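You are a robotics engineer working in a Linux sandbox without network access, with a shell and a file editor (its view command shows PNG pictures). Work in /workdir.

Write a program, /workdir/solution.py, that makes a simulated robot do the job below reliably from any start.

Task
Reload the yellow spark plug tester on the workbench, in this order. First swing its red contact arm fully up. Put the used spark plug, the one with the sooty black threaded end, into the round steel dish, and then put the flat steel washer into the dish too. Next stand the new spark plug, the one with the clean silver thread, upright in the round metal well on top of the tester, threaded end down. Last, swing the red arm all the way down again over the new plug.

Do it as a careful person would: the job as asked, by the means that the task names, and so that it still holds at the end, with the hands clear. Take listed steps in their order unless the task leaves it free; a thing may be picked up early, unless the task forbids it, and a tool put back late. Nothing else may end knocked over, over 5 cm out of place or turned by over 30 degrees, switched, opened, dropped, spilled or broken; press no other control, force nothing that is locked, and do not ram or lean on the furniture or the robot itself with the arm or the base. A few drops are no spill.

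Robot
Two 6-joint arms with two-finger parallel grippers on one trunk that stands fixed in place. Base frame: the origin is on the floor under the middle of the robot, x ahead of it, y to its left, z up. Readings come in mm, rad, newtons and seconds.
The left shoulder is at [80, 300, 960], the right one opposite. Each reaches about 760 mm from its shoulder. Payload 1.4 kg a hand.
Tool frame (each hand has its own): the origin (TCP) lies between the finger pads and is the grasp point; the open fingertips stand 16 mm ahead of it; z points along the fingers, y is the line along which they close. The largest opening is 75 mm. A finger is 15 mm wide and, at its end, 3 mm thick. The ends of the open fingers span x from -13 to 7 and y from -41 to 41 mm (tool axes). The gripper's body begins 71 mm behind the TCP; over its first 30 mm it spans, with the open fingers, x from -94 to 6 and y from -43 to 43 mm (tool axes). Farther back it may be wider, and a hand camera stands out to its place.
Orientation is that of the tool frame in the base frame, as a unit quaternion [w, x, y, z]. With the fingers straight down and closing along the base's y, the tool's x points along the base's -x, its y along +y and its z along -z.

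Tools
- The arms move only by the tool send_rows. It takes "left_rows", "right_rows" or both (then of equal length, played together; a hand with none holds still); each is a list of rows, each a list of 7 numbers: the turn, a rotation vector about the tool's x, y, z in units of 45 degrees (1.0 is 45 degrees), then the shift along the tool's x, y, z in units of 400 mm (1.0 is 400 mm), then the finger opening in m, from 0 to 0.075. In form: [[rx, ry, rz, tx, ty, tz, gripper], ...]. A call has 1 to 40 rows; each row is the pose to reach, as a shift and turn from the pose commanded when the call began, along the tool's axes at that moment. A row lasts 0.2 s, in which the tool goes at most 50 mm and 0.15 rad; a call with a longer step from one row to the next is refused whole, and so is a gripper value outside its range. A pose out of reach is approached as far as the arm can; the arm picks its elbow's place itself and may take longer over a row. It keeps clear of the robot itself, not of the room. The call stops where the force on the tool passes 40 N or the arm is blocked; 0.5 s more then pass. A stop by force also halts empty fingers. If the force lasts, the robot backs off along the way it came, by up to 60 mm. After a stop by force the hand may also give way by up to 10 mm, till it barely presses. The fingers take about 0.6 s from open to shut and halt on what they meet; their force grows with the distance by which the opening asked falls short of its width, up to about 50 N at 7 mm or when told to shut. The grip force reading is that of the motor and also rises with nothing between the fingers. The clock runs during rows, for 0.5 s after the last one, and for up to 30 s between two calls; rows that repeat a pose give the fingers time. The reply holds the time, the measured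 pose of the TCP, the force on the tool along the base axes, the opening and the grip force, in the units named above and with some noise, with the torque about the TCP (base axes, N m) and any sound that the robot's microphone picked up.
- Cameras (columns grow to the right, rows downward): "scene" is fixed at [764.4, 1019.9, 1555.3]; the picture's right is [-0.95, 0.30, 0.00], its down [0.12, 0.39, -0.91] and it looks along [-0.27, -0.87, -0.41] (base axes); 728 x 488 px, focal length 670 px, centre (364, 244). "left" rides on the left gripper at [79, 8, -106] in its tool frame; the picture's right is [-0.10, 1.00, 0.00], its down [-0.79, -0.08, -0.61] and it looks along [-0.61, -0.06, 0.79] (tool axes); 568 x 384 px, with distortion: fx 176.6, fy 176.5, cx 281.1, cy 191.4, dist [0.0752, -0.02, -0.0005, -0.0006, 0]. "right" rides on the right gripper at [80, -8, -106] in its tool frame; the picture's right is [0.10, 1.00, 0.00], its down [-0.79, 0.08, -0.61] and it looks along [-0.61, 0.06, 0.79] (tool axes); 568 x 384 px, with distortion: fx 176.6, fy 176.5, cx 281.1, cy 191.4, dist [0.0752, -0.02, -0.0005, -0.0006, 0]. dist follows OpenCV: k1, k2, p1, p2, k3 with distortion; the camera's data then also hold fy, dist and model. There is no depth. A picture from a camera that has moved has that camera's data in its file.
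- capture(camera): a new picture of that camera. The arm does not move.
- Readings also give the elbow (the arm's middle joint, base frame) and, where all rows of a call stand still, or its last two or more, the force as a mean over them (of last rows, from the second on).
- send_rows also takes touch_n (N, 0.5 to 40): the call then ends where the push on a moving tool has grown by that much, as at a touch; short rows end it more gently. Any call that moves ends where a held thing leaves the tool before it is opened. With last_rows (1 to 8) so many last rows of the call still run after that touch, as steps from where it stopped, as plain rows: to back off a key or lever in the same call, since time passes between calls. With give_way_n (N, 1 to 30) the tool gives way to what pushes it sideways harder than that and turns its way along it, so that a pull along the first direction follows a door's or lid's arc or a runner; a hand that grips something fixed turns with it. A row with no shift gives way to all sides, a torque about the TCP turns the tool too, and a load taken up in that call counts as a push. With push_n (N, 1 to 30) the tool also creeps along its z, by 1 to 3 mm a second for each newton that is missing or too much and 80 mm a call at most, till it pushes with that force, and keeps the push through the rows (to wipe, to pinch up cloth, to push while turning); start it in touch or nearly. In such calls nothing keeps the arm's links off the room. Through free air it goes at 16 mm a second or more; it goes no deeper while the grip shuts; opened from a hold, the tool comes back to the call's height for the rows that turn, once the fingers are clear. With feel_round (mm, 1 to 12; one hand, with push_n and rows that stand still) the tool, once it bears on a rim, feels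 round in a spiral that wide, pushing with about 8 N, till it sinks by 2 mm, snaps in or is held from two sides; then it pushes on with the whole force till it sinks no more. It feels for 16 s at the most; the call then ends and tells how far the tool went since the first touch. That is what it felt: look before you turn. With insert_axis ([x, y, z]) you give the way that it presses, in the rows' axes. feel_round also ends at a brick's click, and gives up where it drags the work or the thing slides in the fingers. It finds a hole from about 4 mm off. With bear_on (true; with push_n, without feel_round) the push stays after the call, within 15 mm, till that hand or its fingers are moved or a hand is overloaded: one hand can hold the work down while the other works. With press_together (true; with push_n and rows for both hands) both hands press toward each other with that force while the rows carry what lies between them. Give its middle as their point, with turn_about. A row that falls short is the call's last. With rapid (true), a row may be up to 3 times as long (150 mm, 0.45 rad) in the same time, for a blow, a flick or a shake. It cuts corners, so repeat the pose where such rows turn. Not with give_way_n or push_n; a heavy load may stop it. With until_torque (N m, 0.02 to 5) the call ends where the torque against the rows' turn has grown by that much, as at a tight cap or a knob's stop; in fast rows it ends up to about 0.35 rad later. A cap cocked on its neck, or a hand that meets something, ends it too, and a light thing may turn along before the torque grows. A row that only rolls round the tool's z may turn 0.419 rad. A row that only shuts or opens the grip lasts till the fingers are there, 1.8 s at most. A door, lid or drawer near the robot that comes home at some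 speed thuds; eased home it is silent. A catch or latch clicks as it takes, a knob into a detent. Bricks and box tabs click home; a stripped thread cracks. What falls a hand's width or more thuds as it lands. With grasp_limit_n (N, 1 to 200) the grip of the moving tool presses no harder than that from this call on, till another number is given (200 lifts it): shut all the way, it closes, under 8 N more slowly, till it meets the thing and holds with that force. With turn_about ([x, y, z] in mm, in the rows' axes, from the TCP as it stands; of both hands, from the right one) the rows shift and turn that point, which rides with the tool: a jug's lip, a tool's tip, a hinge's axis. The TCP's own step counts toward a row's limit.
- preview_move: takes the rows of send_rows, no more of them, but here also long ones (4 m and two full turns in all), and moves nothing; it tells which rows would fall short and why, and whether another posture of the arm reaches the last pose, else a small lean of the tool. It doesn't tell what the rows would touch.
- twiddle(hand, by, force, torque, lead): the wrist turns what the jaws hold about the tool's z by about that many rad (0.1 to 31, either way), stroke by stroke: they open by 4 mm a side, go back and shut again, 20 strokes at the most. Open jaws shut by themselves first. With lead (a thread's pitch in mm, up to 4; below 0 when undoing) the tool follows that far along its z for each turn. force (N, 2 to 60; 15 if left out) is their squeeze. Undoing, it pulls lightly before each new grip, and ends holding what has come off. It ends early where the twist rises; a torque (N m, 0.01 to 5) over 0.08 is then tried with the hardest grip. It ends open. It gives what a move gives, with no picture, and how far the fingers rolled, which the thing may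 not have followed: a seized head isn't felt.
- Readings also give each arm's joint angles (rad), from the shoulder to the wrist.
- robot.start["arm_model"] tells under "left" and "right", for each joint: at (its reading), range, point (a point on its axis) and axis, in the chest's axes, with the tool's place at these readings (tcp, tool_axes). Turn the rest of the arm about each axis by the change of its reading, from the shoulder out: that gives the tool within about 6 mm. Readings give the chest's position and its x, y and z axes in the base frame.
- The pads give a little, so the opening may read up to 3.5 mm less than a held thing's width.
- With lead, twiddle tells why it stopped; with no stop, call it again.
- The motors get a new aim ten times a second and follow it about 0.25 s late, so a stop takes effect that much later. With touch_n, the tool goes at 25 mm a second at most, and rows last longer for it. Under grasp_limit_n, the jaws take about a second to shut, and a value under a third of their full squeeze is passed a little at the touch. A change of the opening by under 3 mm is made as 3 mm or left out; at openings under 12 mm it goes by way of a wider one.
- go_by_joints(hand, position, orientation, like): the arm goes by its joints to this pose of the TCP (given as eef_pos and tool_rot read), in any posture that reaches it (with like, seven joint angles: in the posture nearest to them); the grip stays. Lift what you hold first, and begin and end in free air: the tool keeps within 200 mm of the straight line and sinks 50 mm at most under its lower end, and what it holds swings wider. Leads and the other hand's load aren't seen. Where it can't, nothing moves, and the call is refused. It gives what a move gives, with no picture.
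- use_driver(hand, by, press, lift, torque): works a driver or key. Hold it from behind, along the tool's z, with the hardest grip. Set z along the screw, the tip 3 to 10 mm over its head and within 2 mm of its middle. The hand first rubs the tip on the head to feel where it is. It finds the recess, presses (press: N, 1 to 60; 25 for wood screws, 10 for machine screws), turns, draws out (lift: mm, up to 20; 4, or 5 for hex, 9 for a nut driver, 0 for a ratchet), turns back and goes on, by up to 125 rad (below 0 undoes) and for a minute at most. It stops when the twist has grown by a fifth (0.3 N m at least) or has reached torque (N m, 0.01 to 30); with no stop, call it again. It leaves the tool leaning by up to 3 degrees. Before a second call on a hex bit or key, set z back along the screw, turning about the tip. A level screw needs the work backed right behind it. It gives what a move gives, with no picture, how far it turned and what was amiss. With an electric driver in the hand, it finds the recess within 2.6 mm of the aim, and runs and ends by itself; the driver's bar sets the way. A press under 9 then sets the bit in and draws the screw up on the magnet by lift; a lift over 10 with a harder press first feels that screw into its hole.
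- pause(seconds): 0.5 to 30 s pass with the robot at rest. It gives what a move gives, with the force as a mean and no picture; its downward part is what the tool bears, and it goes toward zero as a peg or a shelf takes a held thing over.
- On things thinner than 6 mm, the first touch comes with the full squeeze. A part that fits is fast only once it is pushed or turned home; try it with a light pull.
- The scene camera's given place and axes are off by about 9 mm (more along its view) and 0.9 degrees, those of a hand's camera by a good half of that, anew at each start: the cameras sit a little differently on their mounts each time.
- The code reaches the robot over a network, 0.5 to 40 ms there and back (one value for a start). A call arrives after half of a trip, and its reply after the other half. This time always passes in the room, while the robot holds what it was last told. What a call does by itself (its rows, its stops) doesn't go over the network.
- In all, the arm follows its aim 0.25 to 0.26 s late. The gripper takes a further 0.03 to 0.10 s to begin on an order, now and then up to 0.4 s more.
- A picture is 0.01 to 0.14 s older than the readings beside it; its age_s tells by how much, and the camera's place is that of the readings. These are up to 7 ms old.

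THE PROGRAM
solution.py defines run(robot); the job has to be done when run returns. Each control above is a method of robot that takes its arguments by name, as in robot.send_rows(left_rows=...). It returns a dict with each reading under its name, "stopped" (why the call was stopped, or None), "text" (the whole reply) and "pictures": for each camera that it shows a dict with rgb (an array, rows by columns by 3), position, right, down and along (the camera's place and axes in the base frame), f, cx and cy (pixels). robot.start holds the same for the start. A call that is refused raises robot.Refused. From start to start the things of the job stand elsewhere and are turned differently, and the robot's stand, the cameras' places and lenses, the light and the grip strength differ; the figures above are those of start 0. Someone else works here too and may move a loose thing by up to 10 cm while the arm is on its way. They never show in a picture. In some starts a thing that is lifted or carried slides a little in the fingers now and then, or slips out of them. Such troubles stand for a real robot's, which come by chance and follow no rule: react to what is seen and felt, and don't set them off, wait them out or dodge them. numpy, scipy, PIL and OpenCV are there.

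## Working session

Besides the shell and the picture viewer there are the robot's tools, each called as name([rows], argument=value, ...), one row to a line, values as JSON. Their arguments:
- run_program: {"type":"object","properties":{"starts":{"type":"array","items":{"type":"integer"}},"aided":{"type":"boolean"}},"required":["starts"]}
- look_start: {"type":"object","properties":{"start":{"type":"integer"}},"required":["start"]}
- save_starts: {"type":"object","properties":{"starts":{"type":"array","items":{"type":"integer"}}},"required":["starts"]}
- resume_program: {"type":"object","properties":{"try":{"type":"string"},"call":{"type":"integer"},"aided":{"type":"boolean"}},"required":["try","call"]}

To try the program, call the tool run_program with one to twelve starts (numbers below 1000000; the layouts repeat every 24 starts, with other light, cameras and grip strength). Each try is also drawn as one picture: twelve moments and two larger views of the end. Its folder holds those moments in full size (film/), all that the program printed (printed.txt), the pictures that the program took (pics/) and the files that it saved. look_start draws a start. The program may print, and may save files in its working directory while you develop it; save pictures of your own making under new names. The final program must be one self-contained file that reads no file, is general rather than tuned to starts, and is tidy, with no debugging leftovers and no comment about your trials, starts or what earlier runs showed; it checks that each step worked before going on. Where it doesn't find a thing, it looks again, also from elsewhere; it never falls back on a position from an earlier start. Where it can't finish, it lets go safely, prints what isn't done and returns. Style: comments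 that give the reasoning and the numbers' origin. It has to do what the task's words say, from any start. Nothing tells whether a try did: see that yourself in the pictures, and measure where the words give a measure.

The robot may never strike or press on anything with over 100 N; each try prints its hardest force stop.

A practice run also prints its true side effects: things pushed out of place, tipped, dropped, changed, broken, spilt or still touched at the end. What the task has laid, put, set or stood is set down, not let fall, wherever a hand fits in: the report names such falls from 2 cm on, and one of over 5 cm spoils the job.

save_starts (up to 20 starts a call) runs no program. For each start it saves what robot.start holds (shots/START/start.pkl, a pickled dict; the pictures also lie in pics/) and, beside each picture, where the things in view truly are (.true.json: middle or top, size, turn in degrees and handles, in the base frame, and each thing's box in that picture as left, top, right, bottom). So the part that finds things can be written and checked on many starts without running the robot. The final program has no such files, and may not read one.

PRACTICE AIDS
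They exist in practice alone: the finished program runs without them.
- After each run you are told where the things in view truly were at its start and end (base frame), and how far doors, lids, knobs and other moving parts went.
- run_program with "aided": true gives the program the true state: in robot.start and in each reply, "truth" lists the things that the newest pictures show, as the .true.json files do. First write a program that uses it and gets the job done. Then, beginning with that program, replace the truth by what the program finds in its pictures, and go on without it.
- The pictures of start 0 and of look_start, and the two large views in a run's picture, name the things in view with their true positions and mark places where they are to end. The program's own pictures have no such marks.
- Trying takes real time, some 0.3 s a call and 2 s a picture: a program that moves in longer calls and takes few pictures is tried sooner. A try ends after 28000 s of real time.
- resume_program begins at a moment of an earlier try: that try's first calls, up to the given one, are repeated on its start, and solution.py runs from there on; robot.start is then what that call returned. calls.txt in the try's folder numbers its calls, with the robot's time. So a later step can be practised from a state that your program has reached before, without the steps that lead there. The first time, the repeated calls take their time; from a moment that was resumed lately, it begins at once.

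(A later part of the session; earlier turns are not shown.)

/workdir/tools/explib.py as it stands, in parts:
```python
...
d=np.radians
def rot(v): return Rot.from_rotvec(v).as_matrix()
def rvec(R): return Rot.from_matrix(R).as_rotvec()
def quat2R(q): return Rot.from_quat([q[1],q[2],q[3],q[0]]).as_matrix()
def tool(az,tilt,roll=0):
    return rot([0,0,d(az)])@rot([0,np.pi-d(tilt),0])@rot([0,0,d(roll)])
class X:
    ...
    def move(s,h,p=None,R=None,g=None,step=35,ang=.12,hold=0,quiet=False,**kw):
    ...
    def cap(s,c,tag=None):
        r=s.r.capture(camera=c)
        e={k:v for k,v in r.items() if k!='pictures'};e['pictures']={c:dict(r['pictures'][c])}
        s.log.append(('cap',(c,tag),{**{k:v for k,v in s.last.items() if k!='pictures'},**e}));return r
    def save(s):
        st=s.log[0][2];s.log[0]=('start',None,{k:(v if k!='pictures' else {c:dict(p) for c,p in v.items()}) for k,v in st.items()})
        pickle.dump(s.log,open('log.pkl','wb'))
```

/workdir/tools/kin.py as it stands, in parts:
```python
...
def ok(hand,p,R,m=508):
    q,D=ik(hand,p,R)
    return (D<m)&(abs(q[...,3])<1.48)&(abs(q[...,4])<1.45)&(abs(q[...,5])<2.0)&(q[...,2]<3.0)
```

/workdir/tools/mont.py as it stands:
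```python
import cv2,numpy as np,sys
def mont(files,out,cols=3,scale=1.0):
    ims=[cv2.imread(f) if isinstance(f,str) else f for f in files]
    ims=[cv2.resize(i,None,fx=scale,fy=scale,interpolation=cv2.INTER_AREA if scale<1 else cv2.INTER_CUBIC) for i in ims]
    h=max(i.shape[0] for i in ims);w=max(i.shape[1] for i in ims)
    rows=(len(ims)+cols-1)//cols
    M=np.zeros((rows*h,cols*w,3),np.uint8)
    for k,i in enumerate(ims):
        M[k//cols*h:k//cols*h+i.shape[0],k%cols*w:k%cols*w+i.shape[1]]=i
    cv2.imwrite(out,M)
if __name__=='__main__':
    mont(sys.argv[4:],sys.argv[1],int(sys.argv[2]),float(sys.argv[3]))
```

View /workdir/view/a.png

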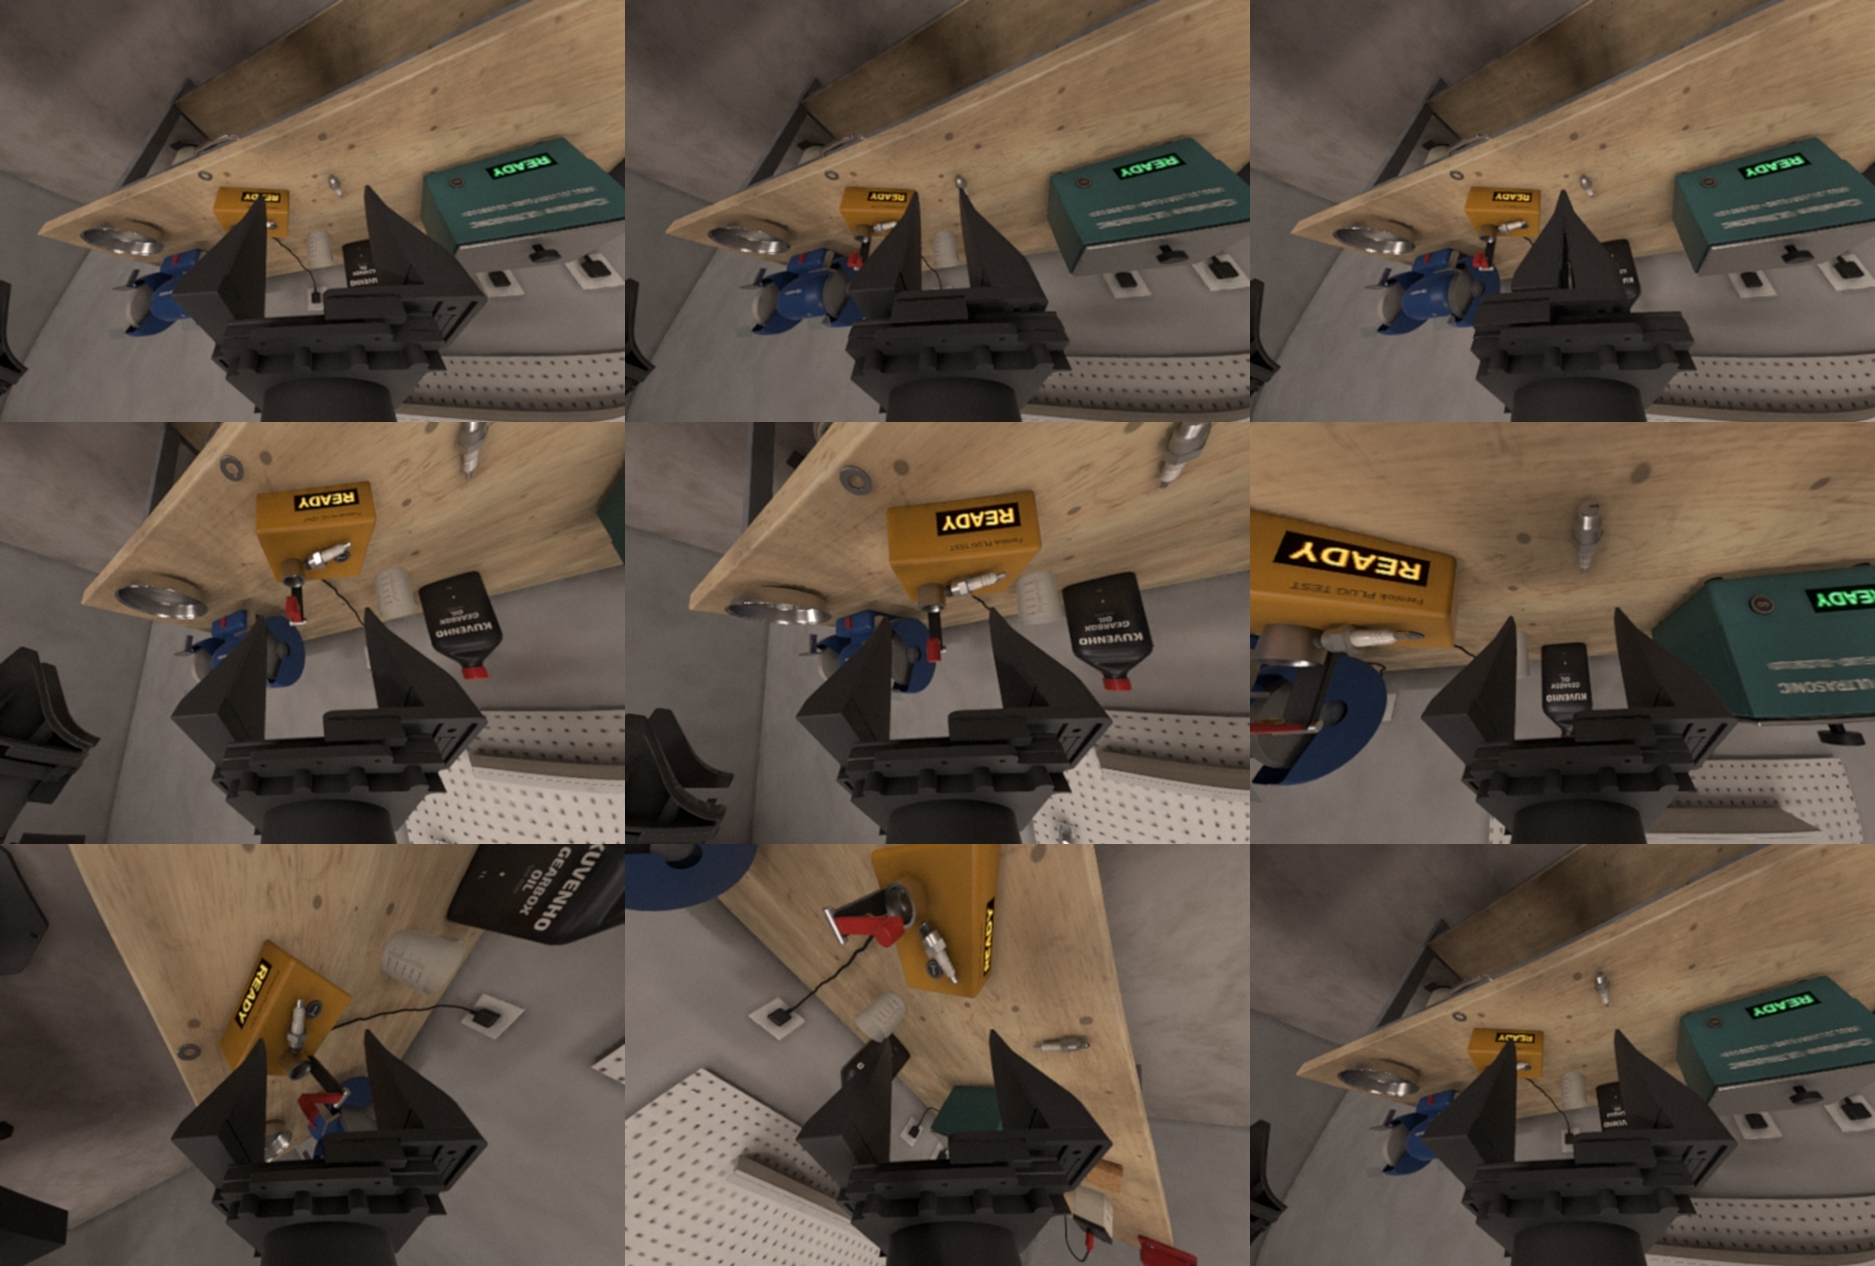

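View /workdir/view/b.png

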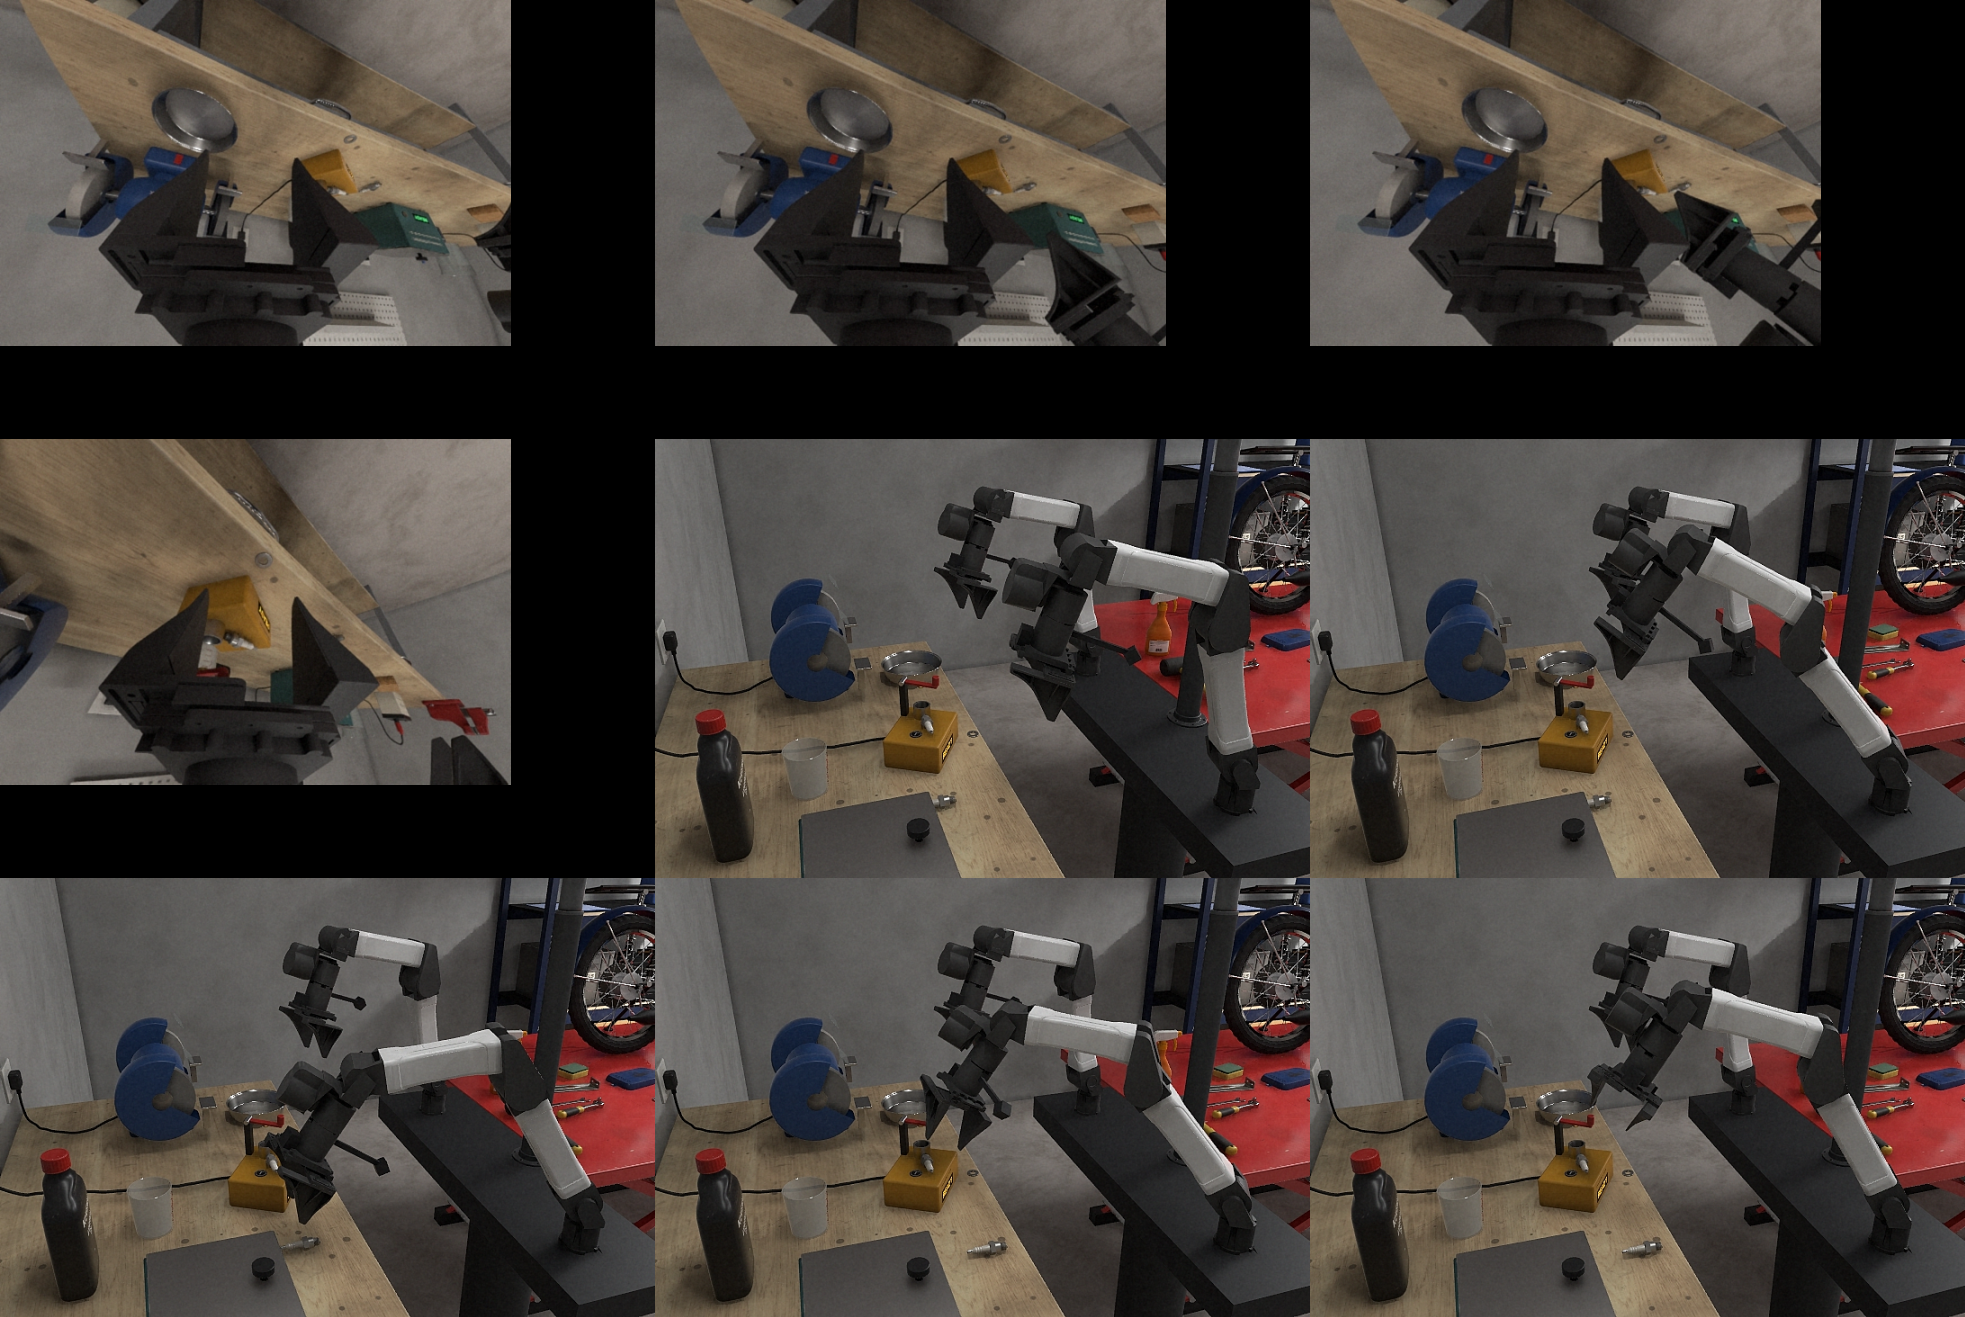

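```bash
cd /workdir; cat shots/7/pics/000_scene.json; cat > tools/e2.py <<'E'
def run(robot):
    x=X(robot)
    try:
        for h in('left','right'):
            p,R=x.cmd[h]
            r=x.move(h,[p[0]-20,p[1],1010],tool(0,5))
        x.move('right',[400,-300,1090],tool(0,20))
        x.move('left',[450,300,1150],tool(0,45))
        c=robot.start['pictures']['scene']
        P=c['position']+260*c['along']
        x.move('left',[520,400,1230],tool(0,90))
        x.move('left',P+[70,0,-10],tool(0,90));x.cap('scene')
        x.move('left',g=0,hold=4);x.cap('scene')
        x.move('left',P+[70,0,0],tool(0,90,-70));x.cap('scene')
        x.move('left',g=75,hold=4);x.cap('scene')
        x.move('left',P+[70,0,0],tool(0,90,20));x.cap('scene')
        x.move('left',g=0,hold=4);x.cap('scene')
        x.move('left',P+[70,0,0],tool(0,90,-20));x.cap('scene')
        x.move('left',P+[70,0,0],tool(0,90,70),g=30);x.cap('scene')
        x.move('left',[520,400,1230],tool(0,90),g=75)
        x.move('left',[450,300,1150],tool(0,45))
    finally: x.save()
E
cat tools/explib.py tools/e2.py > solution.py
```

```text
{"position": [497.3, 785.4, 1340.8], "right": [-0.9999, -0.0111, 0.0], "down": [-0.0034, 0.3096, -0.9509], "along": [0.0105, -0.9508, -0.3096], "f": 599.6, "cx": 364.0, "cy": 244.0, "age_s": 0.062}
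```

run_program(starts=[7], aided=true)

```text
start 7: the program ran to its end; ended at 32 s after 23 calls; force stops 0; side effects: none; picture: runs/004_start7/film.png
truly, at the start (base frame, mm): tester contact arm middle [621.0, -15.0, 1035.0], turned to -4.0 degrees (shut 0.0, open 110.0); sooty spark plug middle [621.0, 40.0, 970.0], turned -180.0 degrees; parts dish middle [568.0, -285.0, 921.0], turned -106.0 degrees; washer middle [526.0, -108.0, 901.0], turned -147.0 degrees; new spark plug middle [646.0, 200.0, 910.0], turned 90.0 degrees; tester well top [621.0, -15.0, 959.0], turned 150.0 degrees; cleaner start key middle [684.0, 395.0, 944.0], slid to -0.0 (shut 0.0, open 2.0); bench grinder switch middle [735.0, -360.0, 928.0], turned to -7.0 degrees (shut -7.0, open 7.0); test key middle [648.0, 50.0, 960.0], slid to -0.0 (shut 0.0, open 2.0); spark plug tester middle [630.0, 20.0, 968.0], turned -120.0 degrees; ultrasonic cleaner middle [773.0, 450.0, 975.0], turned -90.0 degrees; sanding block middle [590.0, 670.0, 915.0], turned -100.0 degrees; right workbench drawer middle [697.0, -29.0, 778.0], slid to 0.0 (shut 0.0, open 415.0); cleaner lid middle [769.0, 450.0, 1054.0], turned to -0.0 degrees (shut 0.0, open 105.0); bench grinder wheels middle [810.0, -360.0, 1025.0], turned to 0.0 degrees (shut 0.0, open 180.0)
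truly, at the end (base frame, mm): tester contact arm middle [621.0, -15.0, 1035.0], turned to -4.0 degrees (shut 0.0, open 110.0); sooty spark plug middle [621.0, 40.0, 970.0], turned -180.0 degrees; parts dish middle [568.0, -285.0, 921.0], turned -106.0 degrees; washer middle [526.0, -108.0, 901.0], turned -147.0 degrees; new spark plug middle [646.0, 200.0, 910.0], turned 90.0 degrees; tester well top [621.0, -15.0, 959.0], turned 150.0 degrees; cleaner start key middle [684.0, 395.0, 944.0], slid to -0.0 (shut 0.0, open 2.0); cleaner lid middle [769.0, 450.0, 1054.0], turned to -0.0 degrees (shut 0.0, open 105.0); test key middle [648.0, 50.0, 960.0], slid to -0.0 (shut 0.0, open 2.0); bench grinder switch middle [735.0, -360.0, 928.0], turned to -7.0 degrees (shut -7.0, open 7.0); spark plug tester middle [630.0, 20.0, 968.0], turned -120.0 degrees; ultrasonic cleaner middle [773.0, 450.0, 975.0], turned -90.0 degrees; bench grinder wheels middle [810.0, -360.0, 1025.0], turned to 0.0 degrees (shut 0.0, open 180.0)
truly, parts that move: tester contact arm turns from 0 (shut) to 110 (open) degrees: -4 at the start, -4 to -4 on the way, -4 at the end; cleaner start key slides from 0 (shut) to 2 (open) mm: -0 at the start, -0 to -0 on the way, -0 at the end; bench grinder switch turns from -7 (shut) to 7 (open) degrees: -7 at the start, -7 to -7 on the way, -7 at the end; test key slides from 0 (shut) to 2 (open) mm: -0 at the start, -0 to -0 on the way, -0 at the end; right workbench drawer slides from 0 (shut) to 415 (open) mm: 0 at the start, 0 to 0 on the way, 0 at the end; cleaner lid turns from 0 (shut) to 105 (open) degrees: -0 at the start, -0 to -0 on the way, -0 at the end; bench grinder wheels turns from 0 (shut) to 180 (open) degrees: 0 at the start, 0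 to 0 on the way, 0 at the end
t1.4 left cmd [ 378.6  301.2 1010. ] err [-0.5 -1.  -4. ] [0.   0.64 0.  ] F [-1.3, 0.7, -3.3] w 75.0 0.2 None
t2.7 right cmd [ 377.6 -300.7 1010. ] err [-1.  -1.4 -6.1] [0.23 0.76 0.01] F [0.8, 0.6, -2.6] w 75.0 0.0 None
t3.9 right cmd [ 400. -300. 1090.] err [-1.4 -2.2 -7.3] [-0.02  0.77  0.11] F [0.1, -1.3, -1.3] w 75.0 0.1 None
t5.6 left cmd [ 450.  300. 1150.] err [ 0.5 -0.5 -6.6] [-0.06  0.95 -0.15] F [-1.5, -0.5, -2.9] w 75.0 0.1 None
t7.5 left cmd [ 520.  400. 1230.] err [-3.8 -2.1  4.3] [ 0.49 -0.32  0.16] F [-2.1, -1.4, -0.5] w 75.0 0.1 None
t9.1 left cmd [ 570.03  538.19 1250.3 ] err [-1.53 -3.29  3.3 ] [ 0.97 -0.32  0.16] F [-6.2, -5.7, -6.7] w 75.0 0.0 None
t11.1 left cmd [ 570.03  538.19 1250.3 ] err [-1.53 -2.99  3.1 ] [ 0.49 -0.16 -0.16] F [-2.6, -2.5, -3.9] w 0.0 39.1 None
t13.9 left cmd [ 570.03  538.19 1260.3 ] err [-1.93 -3.59  6.  ] [ 0.85 -0.29  0.3 ] F [1.2, -0.1, 2.3] w 0.0 39.8 None
t15.9 left cmd [ 570.03  538.19 1260.3 ] err [-2.23 -3.39  4.9 ] [ 0.51 -0.23 -0.04] F [-1.7, -1.5, -0.7] w 75.0 0.0 None
t19.4 left cmd [ 570.03  538.19 1260.3 ] err [ 1.47  2.91 -6.4 ] [-0.54  0.68 -0.13] F [7.3, 5.9, 6.1] w 75.0 0.0 None
t21.6 left cmd [ 570.03  538.19 1260.3 ] err [ 1.57  3.21 -6.9 ] [-0.54  0.68 -0.13] F [0.5, 0.3, -1.6] w 0.0 35.7 None
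t23.3 left cmd [ 570.03  538.19 1260.3 ] err [-1.53 -2.49  3.7 ] [ 0.88 -0.36  0.31] F [-3.5, -3.5, -4.4] w 0.0 35.7 None
t27.6 left cmd [ 570.03  538.19 1260.3 ] err [ 2.07  2.71 -5.2 ] [-0.69  0.61 -0.17] F [5.7, 4.8, 4.2] w 30.0 0.1 None
t30.4 left cmd [ 520.  400. 1230.] err [ 2.2  0.5 -1.3] [0.16 0.49 0.  ] F [3.7, 2.9, 3.7] w 74.8 0.1 None
t32.4 left cmd [ 450.  300. 1150.] err [-2.7  0.1  0.8] [-0.17 -0.65 -0.19] F [-0.5, 0.3, -1.4] w 74.8 0.0 None
```

```bash
cd /workdir; cat > tools/v2.py <<'E'
import sys;sys.path.insert(0,'tools')
from explib import *
from mont import mont
L=pickle.load(open('runs/004_start7/log.pkl','rb'))
ims=[]
for k,a,r in L:
    if k!='cap':continue
    c=r['pictures']['scene'];im=(255*(c['rgb'][...,::-1]/255.)**.5).astype(np.uint8).copy()
    p=np.array(r['left_eef_pos']);R=quat2R(r['left_tool_rot'])
    def pr(X):
        v=np.array([c['right'],c['down'],c['along']])@(p+R@np.array(X,float)-c['position']);return (int(c['cx']+c['f']*v[0]/v[2]),int(c['cy']+c['f']*v[1]/v[2]))
    for xx in range(-100,101,20):
        for zz in range(-160,21,20): cv2.circle(im,pr([xx,0,zz]),3 if xx==zz==0 else 1,(0,0,255),-1)
    ims.append(im[:400])
mont([ims[i] for i in (0,1,2,3,5,7)],'view/a.png',3,.9)
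E
python3 tools/v2.py
```

```text
(no output)
```

View /workdir/view/a.png

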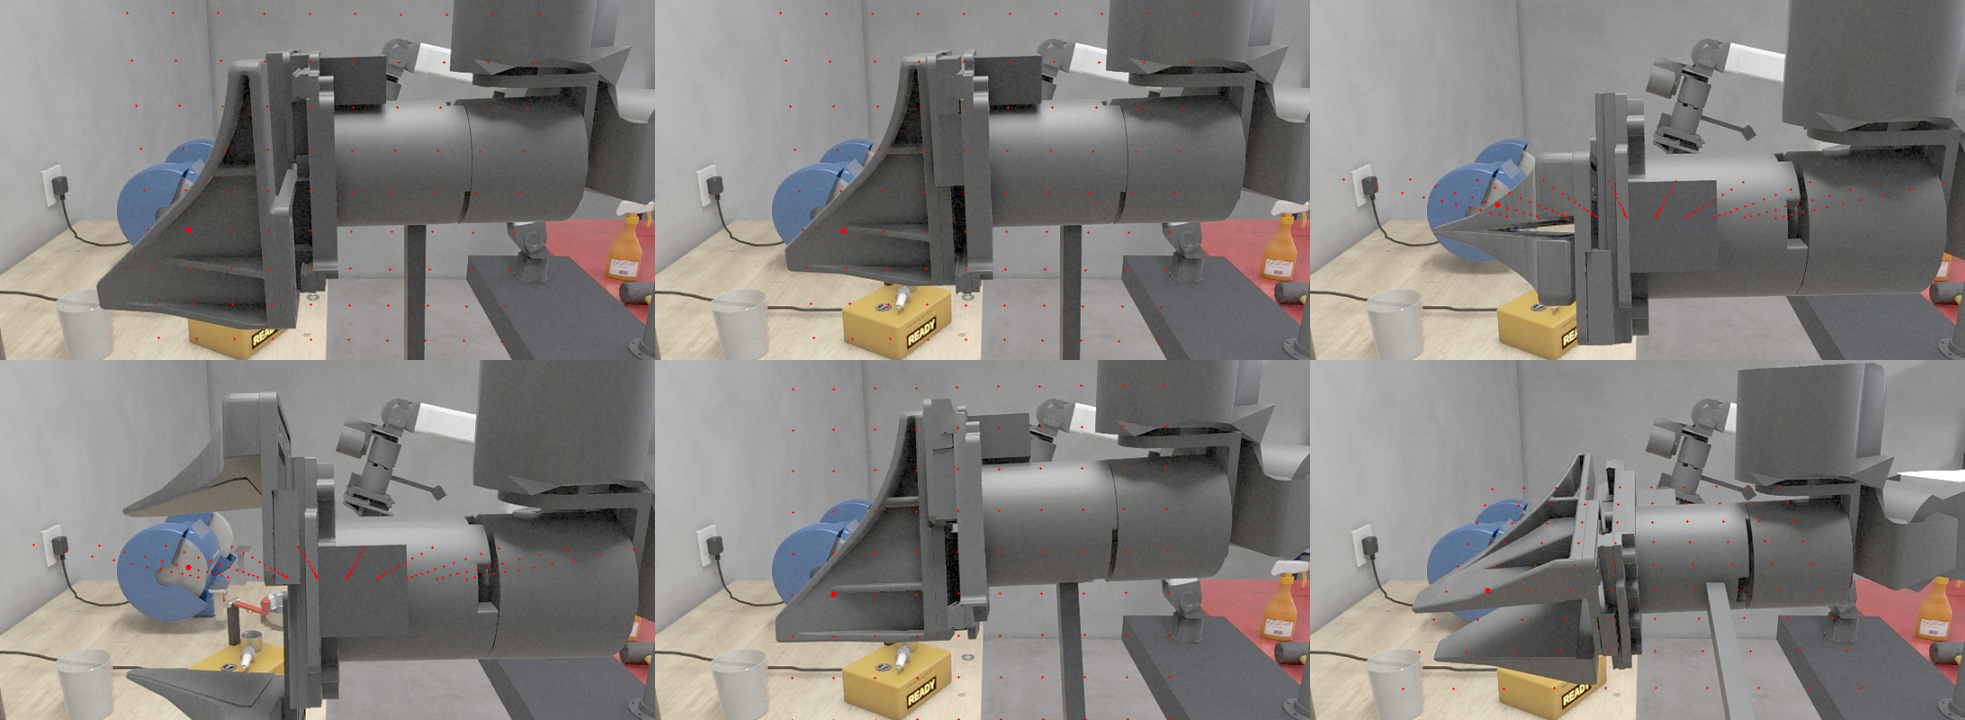

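```bash
cd /workdir; cat > tools/gen3.py <<'E'
import sys;sys.path.insert(0,'tools')
from kin import *
from explib import tool
rng=np.random.default_rng(1)
T=np.array([580,20,945.])
def body():
    P=[[x,y,z] for x in(-13,7) for y in(-41,41) for z in(16,-20)]+[[x,y,z] for x in(-94,-44,6) for y in(-70,0,70) for z in(-50,-80,-120,-170)]+[[79,8,-106],[40,8,-120]]
    return np.array(P,float)
B=body()
def clear(p,R):
    X=p+B@R.T
    if X[:,2].min()<945:return False
    if ((np.hypot(X[:,0]-580,X[:,1]-20)<115)&(X[:,2]<1015)).any():return False
    if ((np.hypot(X[:,0]-572,X[:,1]+16)<85)&(X[:,2]<1085)).any():return False
    if ((X[:,0]>600)&(X[:,1]>320)).any() or ((X[:,0]>610)&(X[:,1]<-150)).any():return False
    if ((X[:,0]>420)&(X[:,1]<-120)&(X[:,2]<975)).any():return False
    return True
out={}
for h,sg in(('left',1),('right',-1)):
    C=[]
    while len(C)<1500:
        p=np.array([rng.uniform(380,640),sg*rng.uniform(-60,280),rng.uniform(960,1150)])
        az=np.degrees(np.arctan2(p[1]-300*sg,p[0]-60))+rng.uniform(-70,70);a=(az,rng.uniform(0,60),rng.uniform(-100,100))
        R=tool(*a)
        if not ok(h,p,R,505) or not clear(p,R):continue
        v=np.array([[-.1*sg,1,0],[-.79,-.08*sg,-.61],[-.61,-.06*sg,.79]])@(R.T@(T-p)-[79,8*sg,-106])
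        u=v[:2]/v[2]
        if v[2]<0 or abs(u[0])>1.1 or u[1]<-.8 or u[1]>-.2+max(0,abs(u[0])-.4)*.6 or np.linalg.norm(v)>330:continue
        C.append((p,R,a))
    cur=(np.array([400,250*sg,1090.]),tool(-15*sg,20),None);seq=[]
    from scipy.spatial.transform import Rotation as Rot
    def path(a,b):
        w=rvec(a[1].T@b[1])
        return all(ok(h,p:=a[0]+(b[0]-a[0])*t,R:=a[1]@rot(w*t),512) and clear(p,R) for t in np.linspace(0,1,15))
    while len(seq)<26 or not path(cur,(np.array([400,250*sg,1090.]),tool(-15*sg,20))):
        c=C[rng.integers(len(C))]
        if path(cur,c): seq.append([round(float(v)) for v in(*c[0],*c[2])]);cur=c
    out[h]=seq
print('POSES=',out)
E
python3 tools/gen3.py > tools/poses3.py; cat > tools/e3.py <<'E'
def run(robot):
    x=X(robot)
    try:
        for h,s in(('left',1),('right',-1)):
            p,R=x.cmd[h]
            x.move(h,[p[0]-20,p[1],1010],tool(0,5),quiet=True)
            x.move(h,[300,350*s,1050],tool(0,20),quiet=True)
        for h,s in(('left',1),('right',-1)):
            x.move(h,[400,250*s,1090],tool(-15*s,20),quiet=True)
            for i,P in enumerate(POSES[h]):
                r=x.move(h,P[:3],tool(*P[3:]),g=[0,30,75][i%3] if i<6 else 5,hold=1,quiet=True);x.cap(h)
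                if r['stopped']:print(r['stopped'])
            x.move(h,[400,250*s,1090],tool(-15*s,20),quiet=True)
            x.move(h,[300,350*s,1050],tool(0,20),quiet=True)
    finally: x.save()
E
cat tools/explib.py tools/poses3.py tools/e3.py > solution.py
```

```text
(no output)
```

run_program(starts=[3,5,10,17], aided=true)

```text
start 3: the program ran to its end; ended at 158 s after 114 calls; force stops 0; side effects: none; picture: runs/005_start3/film.png
truly, at the start (base frame, mm): tester contact arm middle [571.0, -15.0, 1035.0], turned to -4.0 degrees (shut 0.0, open 110.0); sooty spark plug middle [571.0, 40.0, 970.0], turned -180.0 degrees; parts dish middle [630.0, -223.0, 921.0], turned 17.0 degrees; washer middle [479.0, -187.0, 901.0], turned -176.0 degrees; new spark plug middle [596.0, 200.0, 910.0], turned 90.0 degrees; tester well top [571.0, -15.0, 959.0], turned 150.0 degrees; cleaner start key middle [634.0, 395.0, 944.0], slid to -0.0 (shut 0.0, open 2.0); test key middle [598.0, 50.0, 960.0], slid to -0.0 (shut 0.0, open 2.0); spark plug tester middle [580.0, 20.0, 968.0], turned -120.0 degrees; ultrasonic cleaner middle [723.0, 450.0, 975.0], turned -90.0 degrees; right workbench drawer middle [647.0, -29.0, 778.0], slid to 0.0 (shut 0.0, open 415.0); bench grinder wheels middle [760.0, -360.0, 1025.0], turned to 0.0 degrees (shut 0.0, open 180.0); cleaner lid middle [719.0, 450.0, 1054.0], turned to -0.0 degrees (shut 0.0, open 105.0); sanding block middle [540.0, 670.0, 915.0], turned -100.0 degrees
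truly, at the end (base frame, mm): tester contact arm middle [571.0, -15.0, 1035.0], turned to -4.0 degrees (shut 0.0, open 110.0); sooty spark plug middle [571.0, 40.0, 970.0], turned -180.0 degrees; parts dish middle [630.0, -223.0, 921.0], turned 17.0 degrees; washer middle [479.0, -187.0, 901.0], turned -176.0 degrees; new spark plug middle [596.0, 200.0, 910.0], turned 90.0 degrees; tester well top [571.0, -15.0, 959.0], turned 150.0 degrees; cleaner start key middle [634.0, 395.0, 944.0], slid to -0.0 (shut 0.0, open 2.0); test key middle [598.0, 50.0, 960.0], slid to -0.0 (shut 0.0, open 2.0); cleaner lid middle [719.0, 450.0, 1054.0], turned to -0.0 degrees (shut 0.0, open 105.0); spark plug tester middle [580.0, 20.0, 968.0], turned -120.0 degrees; ultrasonic cleaner middle [723.0, 450.0, 975.0], turned -90.0 degrees
truly, parts that move: tester contact arm turns from 0 (shut) to 110 (open) degrees: -4 at the start, -4 to -4 on the way, -4 at the end; cleaner start key slides from 0 (shut) to 2 (open) mm: -0 at the start, -0 to -0 on the way, -0 at the end; test key slides from 0 (shut) to 2 (open) mm: -0 at the start, -0 to -0 on the way, -0 at the end; right workbench drawer slides from 0 (shut) to 415 (open) mm: 0 at the start, 0 to 0 on the way, 0 at the end; bench grinder wheels turns from 0 (shut) to 180 (open) degrees: 0 at the start, 0 to 0 on the way, 0 at the end; cleaner lid turns from 0 (shut) to 105 (open) degrees: -0 at the start, -0 to -0 on the way, -0 at the end; bench grinder switch turns from -7 (shut) to 7 (open) degrees: -7 at the start, -7 to -7 on the way, -7 at the end

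start 5: the program ran to its end; ended at 160 s after 114 calls; force stops 0; side effects: none; picture: runs/005_start5/film.png
truly, at the start (base frame, mm): tester contact arm middle [571.0, -15.0, 1035.0], turned to -4.0 degrees (shut 0.0, open 110.0); sooty spark plug middle [571.0, 40.0, 970.0], turned -180.0 degrees; parts dish middle [569.0, -286.0, 921.0], turned -76.0 degrees; washer middle [477.0, -101.0, 901.0], turned -83.0 degrees; new spark plug middle [596.0, 200.0, 910.0], turned 90.0 degrees; tester well top [571.0, -15.0, 959.0], turned 150.0 degrees; bench grinder switch middle [685.0, -360.0, 928.0], turned to -7.0 degrees (shut -7.0, open 7.0); test key middle [598.0, 50.0, 960.0], slid to -0.0 (shut 0.0, open 2.0); spark plug tester middle [580.0, 20.0, 968.0], turned -120.0 degrees; ultrasonic cleaner middle [723.0, 450.0, 975.0], turned -90.0 degrees; right workbench drawer middle [647.0, -29.0, 778.0], slid to 0.0 (shut 0.0, open 415.0); bench grinder wheels middle [760.0, -360.0, 1025.0], turned to 0.0 degrees (shut 0.0, open 180.0); sanding block middle [540.0, 670.0, 915.0], turned -100.0 degrees
truly, at the end (base frame, mm): tester contact arm middle [571.0, -15.0, 1035.0], turned to -4.0 degrees (shut 0.0, open 110.0); sooty spark plug middle [571.0, 40.0, 970.0], turned -180.0 degrees; parts dish middle [569.0, -286.0, 921.0], turned -76.0 degrees; washer middle [477.0, -101.0, 901.0], turned -83.0 degrees; new spark plug middle [596.0, 200.0, 910.0], turned 90.0 degrees; tester well top [571.0, -15.0, 959.0], turned 150.0 degrees; cleaner start key middle [634.0, 395.0, 944.0], slid to -0.0 (shut 0.0, open 2.0); bench grinder switch middle [685.0, -360.0, 928.0], turned to -7.0 degrees (shut -7.0, open 7.0); cleaner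 lid middle [719.0, 450.0, 1054.0], turned to -0.0 degrees (shut 0.0, open 105.0); test key middle [598.0, 50.0, 960.0], slid to -0.0 (shut 0.0, open 2.0); ultrasonic cleaner middle [723.0, 450.0, 975.0], turned -90.0 degrees
truly, parts that move: tester contact arm turns from 0 (shut) to 110 (open) degrees: -4 at the start, -4 to -4 on the way, -4 at the end; bench grinder switch turns from -7 (shut) to 7 (open) degrees: -7 at the start, -7 to -7 on the way, -7 at the end; test key slides from 0 (shut) to 2 (open) mm: -0 at the start, -0 to -0 on the way, -0 at the end; right workbench drawer slides from 0 (shut) to 415 (open) mm: 0 at the start, 0 to 0 on the way, 0 at the end; bench grinder wheels turns from 0 (shut) to 180 (open) degrees: 0 at the start, 0 to 0 on the way, 0 at the end; cleaner start key slides from 0 (shut) to 2 (open) mm: -0 at the start, -0 to -0 on the way, -0 at the end; cleaner lid turns from 0 (shut) to 105 (open) degrees: -0 at the start, -0 to -0 on the way, -0 at the end

start 10: the program ran to its end; ended at 161 s after 114 calls; force stops 0; side effects: none; picture: runs/005_start10/film.png
truly, at the start (base frame, mm): tester contact arm middle [571.0, -15.0, 1035.0], turned to -4.0 degrees (shut 0.0, open 110.0); sooty spark plug middle [571.0, 40.0, 970.0], turned -180.0 degrees; parts dish middle [593.0, -262.0, 921.0], turned 93.0 degrees; washer middle [468.0, -170.0, 901.0], turned 120.0 degrees; new spark plug middle [596.0, 200.0, 910.0], turned 90.0 degrees; tester well top [571.0, -15.0, 959.0], turned 150.0 degrees; cleaner start key middle [634.0, 395.0, 944.0], slid to -0.0 (shut 0.0, open 2.0); bench grinder switch middle [685.0, -360.0, 928.0], turned to -7.0 degrees (shut -7.0, open 7.0); test key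 middle [598.0, 50.0, 960.0], slid to -0.0 (shut 0.0, open 2.0); spark plug tester middle [580.0, 20.0, 968.0], turned -120.0 degrees; ultrasonic cleaner middle [723.0, 450.0, 975.0], turned -90.0 degrees; right workbench drawer middle [647.0, -29.0, 778.0], slid to 0.0 (shut 0.0, open 415.0); cleaner lid middle [719.0, 450.0, 1054.0], turned to -0.0 degrees (shut 0.0, open 105.0); bench grinder wheels middle [760.0, -360.0, 1025.0], turned to 0.0 degrees (shut 0.0, open 180.0)
truly, at the end (base frame, mm): tester contact arm middle [571.0, -15.0, 1035.0], turned to -4.0 degrees (shut 0.0, open 110.0); sooty spark plug middle [571.0, 40.0, 970.0], turned -180.0 degrees; parts dish middle [593.0, -262.0, 921.0], turned 93.0 degrees; washer middle [468.0, -170.0, 901.0], turned 120.0 degrees; new spark plug middle [596.0, 200.0, 910.0], turned 90.0 degrees; tester well top [571.0, -15.0, 959.0], turned 150.0 degrees; cleaner start key middle [634.0, 395.0, 944.0], slid to -0.0 (shut 0.0, open 2.0); bench grinder switch middle [685.0, -360.0, 928.0], turned to -7.0 degrees (shut -7.0, open 7.0); test key middle [598.0, 50.0, 960.0], slid to -0.0 (shut 0.0, open 2.0); cleaner lid middle [719.0, 450.0, 1054.0], turned to -0.0 degrees (shut 0.0, open 105.0); spark plug tester middle [580.0, 20.0, 968.0], turned -120.0 degrees; ultrasonic cleaner middle [723.0, 450.0, 975.0], turned -90.0 degrees
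truly, parts that move: tester contact arm turns from 0 (shut) to 110 (open) degrees: -4 at the start, -4 to -4 on the way, -4 at the end; cleaner start key slides from 0 (shut) to 2 (open) mm: -0 at the start, -0 to -0 on the way, -0 at the end; bench grinder switch turns from -7 (shut) to 7 (open) degrees: -7 at the start, -7 to -7 on the way, -7 at the end; test key slides from 0 (shut) to 2 (open) mm: -0 at the start, -0 to -0 on the way, -0 at the end; right workbench drawer slides from 0 (shut) to 415 (open) mm: 0 at the start, 0 to 0 on the way, 0 at the end; cleaner lid turns from 0 (shut) to 105 (open) degrees: -0 at the start, -0 to -0 on the way, -0 at the end; bench grinder wheels turns from 0 (shut) to 180 (open) degrees: 0 at the start, 0 to 0 on the way, 0 at the end

start 17: the program ran to its end; ended at 161 s after 114 calls; force stops 0; side effects: none; picture: runs/005_start17/film.png
truly, at the start (base frame, mm): tester contact arm middle [571.0, -15.0, 1035.0], turned to -4.0 degrees (shut 0.0, open 110.0); sooty spark plug middle [571.0, 40.0, 970.0], turned -180.0 degrees; parts dish middle [542.0, -214.0, 921.0], turned 82.0 degrees; washer middle [553.0, -102.0, 901.0], turned -110.0 degrees; new spark plug middle [596.0, 200.0, 910.0], turned 90.0 degrees; tester well top [571.0, -15.0, 959.0], turned 150.0 degrees; cleaner start key middle [634.0, 395.0, 944.0], slid to -0.0 (shut 0.0, open 2.0); test key middle [598.0, 50.0, 960.0], slid to -0.0 (shut 0.0, open 2.0); spark plug tester middle [580.0, 20.0, 968.0], turned -120.0 degrees; ultrasonic cleaner middle [723.0, 450.0, 975.0], turned -90.0 degrees; bench grinder switch middle [685.0, -360.0, 928.0], turned to -7.0 degrees (shut -7.0, open 7.0); cleaner lid middle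 [719.0, 450.0, 1054.0], turned to -0.0 degrees (shut 0.0, open 105.0); sanding block middle [540.0, 670.0, 915.0], turned -100.0 degrees; right workbench drawer middle [647.0, -29.0, 778.0], slid to 0.0 (shut 0.0, open 415.0)
truly, at the end (base frame, mm): tester contact arm middle [571.0, -15.0, 1035.0], turned to -4.0 degrees (shut 0.0, open 110.0); sooty spark plug middle [571.0, 40.0, 970.0], turned -180.0 degrees; parts dish middle [542.0, -214.0, 921.0], turned 82.0 degrees; washer middle [553.0, -102.0, 901.0], turned -110.0 degrees; new spark plug middle [596.0, 200.0, 910.0], turned 90.0 degrees; tester well top [571.0, -15.0, 959.0], turned 150.0 degrees; cleaner start key middle [634.0, 395.0, 944.0], slid to -0.0 (shut 0.0, open 2.0); bench grinder switch middle [685.0, -360.0, 928.0], turned to -7.0 degrees (shut -7.0, open 7.0); cleaner lid middle [719.0, 450.0, 1054.0], turned to -0.0 degrees (shut 0.0, open 105.0); test key middle [598.0, 50.0, 960.0], slid to -0.0 (shut 0.0, open 2.0); ultrasonic cleaner middle [723.0, 450.0, 975.0], turned -90.0 degrees
truly, parts that move: tester contact arm turns from 0 (shut) to 110 (open) degrees: -4 at the start, -4 to -4 on the way, -4 at the end; cleaner start key slides from 0 (shut) to 2 (open) mm: -0 at the start, -0 to -0 on the way, -0 at the end; test key slides from 0 (shut) to 2 (open) mm: -0 at the start, -0 to -0 on the way, -0 at the end; bench grinder switch turns from -7 (shut) to 7 (open) degrees: -7 at the start, -7 to -7 on the way, -7 at the end; cleaner lid turns from 0 (shut) to 105 (open) degrees: -0 at the start, -0 to -0 on the way, -0 at the end; right workbench drawer slides from 0 (shut) to 415 (open) mm: 0 at the start, 0 to 0 on the way, 0 at the end; bench grinder wheels turns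 from 0 (shut) to 180 (open) degrees: 0 at the start, 0 to 0 on the way, 0 at the end
```

```bash
cd /workdir; df -h . | tail -1; cat > tools/v3.py <<'E'
import sys;sys.path.insert(0,'tools')
from explib import *
from mont import mont
def proj(c,X):
    v=(np.asarray(X,float)-c['position'])@np.array([c['right'],c['down'],c['along']]).T
    x,y=v[...,0]/v[...,2],v[...,1]/v[...,2];k1,k2,p1,p2,_=c['dist'];r=x*x+y*y;s=1+k1*r+k2*r*r
    return np.stack([c['cx']+c['f']*(x*s+2*p1*x*y+p2*(r+2*x*x)),c['cy']+c['fy']*(y*s+p1*(r+2*y*y)+2*p2*x*y)],-1)
Rt=rot([0,0,d(-120)]);T=np.array([580,20,900.])
ims=[]
for st,idx in((3,(0,9,31)),(5,(3,14,40)),(10,(5,20,35)),(17,(7,22,45))):
    L=[e for e in pickle.load(open(f'runs/005_start{st}/log.pkl','rb')) if e[0]=='cap']
    for i in idx:
        k,a,r=L[i];c=r['pictures'][a[0]];S=2.4
        m=proj(c,T+[0,0,55]);o=m-100
        im=cv2.warpAffine(c['rgb'][...,::-1],np.array([[S,0,-o[0]*S],[0,S,-o[1]*S]]),(480,480),flags=cv2.INTER_CUBIC)
        P=(proj(c,T+np.array([[70,55,60],[70,-55,60],[-70,-55,60],[-70,55,60]])@Rt.T)-o)*S
        cv2.polylines(im,[P.astype(np.int32)],True,(0,255,0),1)
        ims.append(im[::-1,::-1])
mont(ims,'view/a.png',4)
E
python3 tools/v3.py
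```

```text
/dev/vda        252G  1.7G   80G   3% /
```

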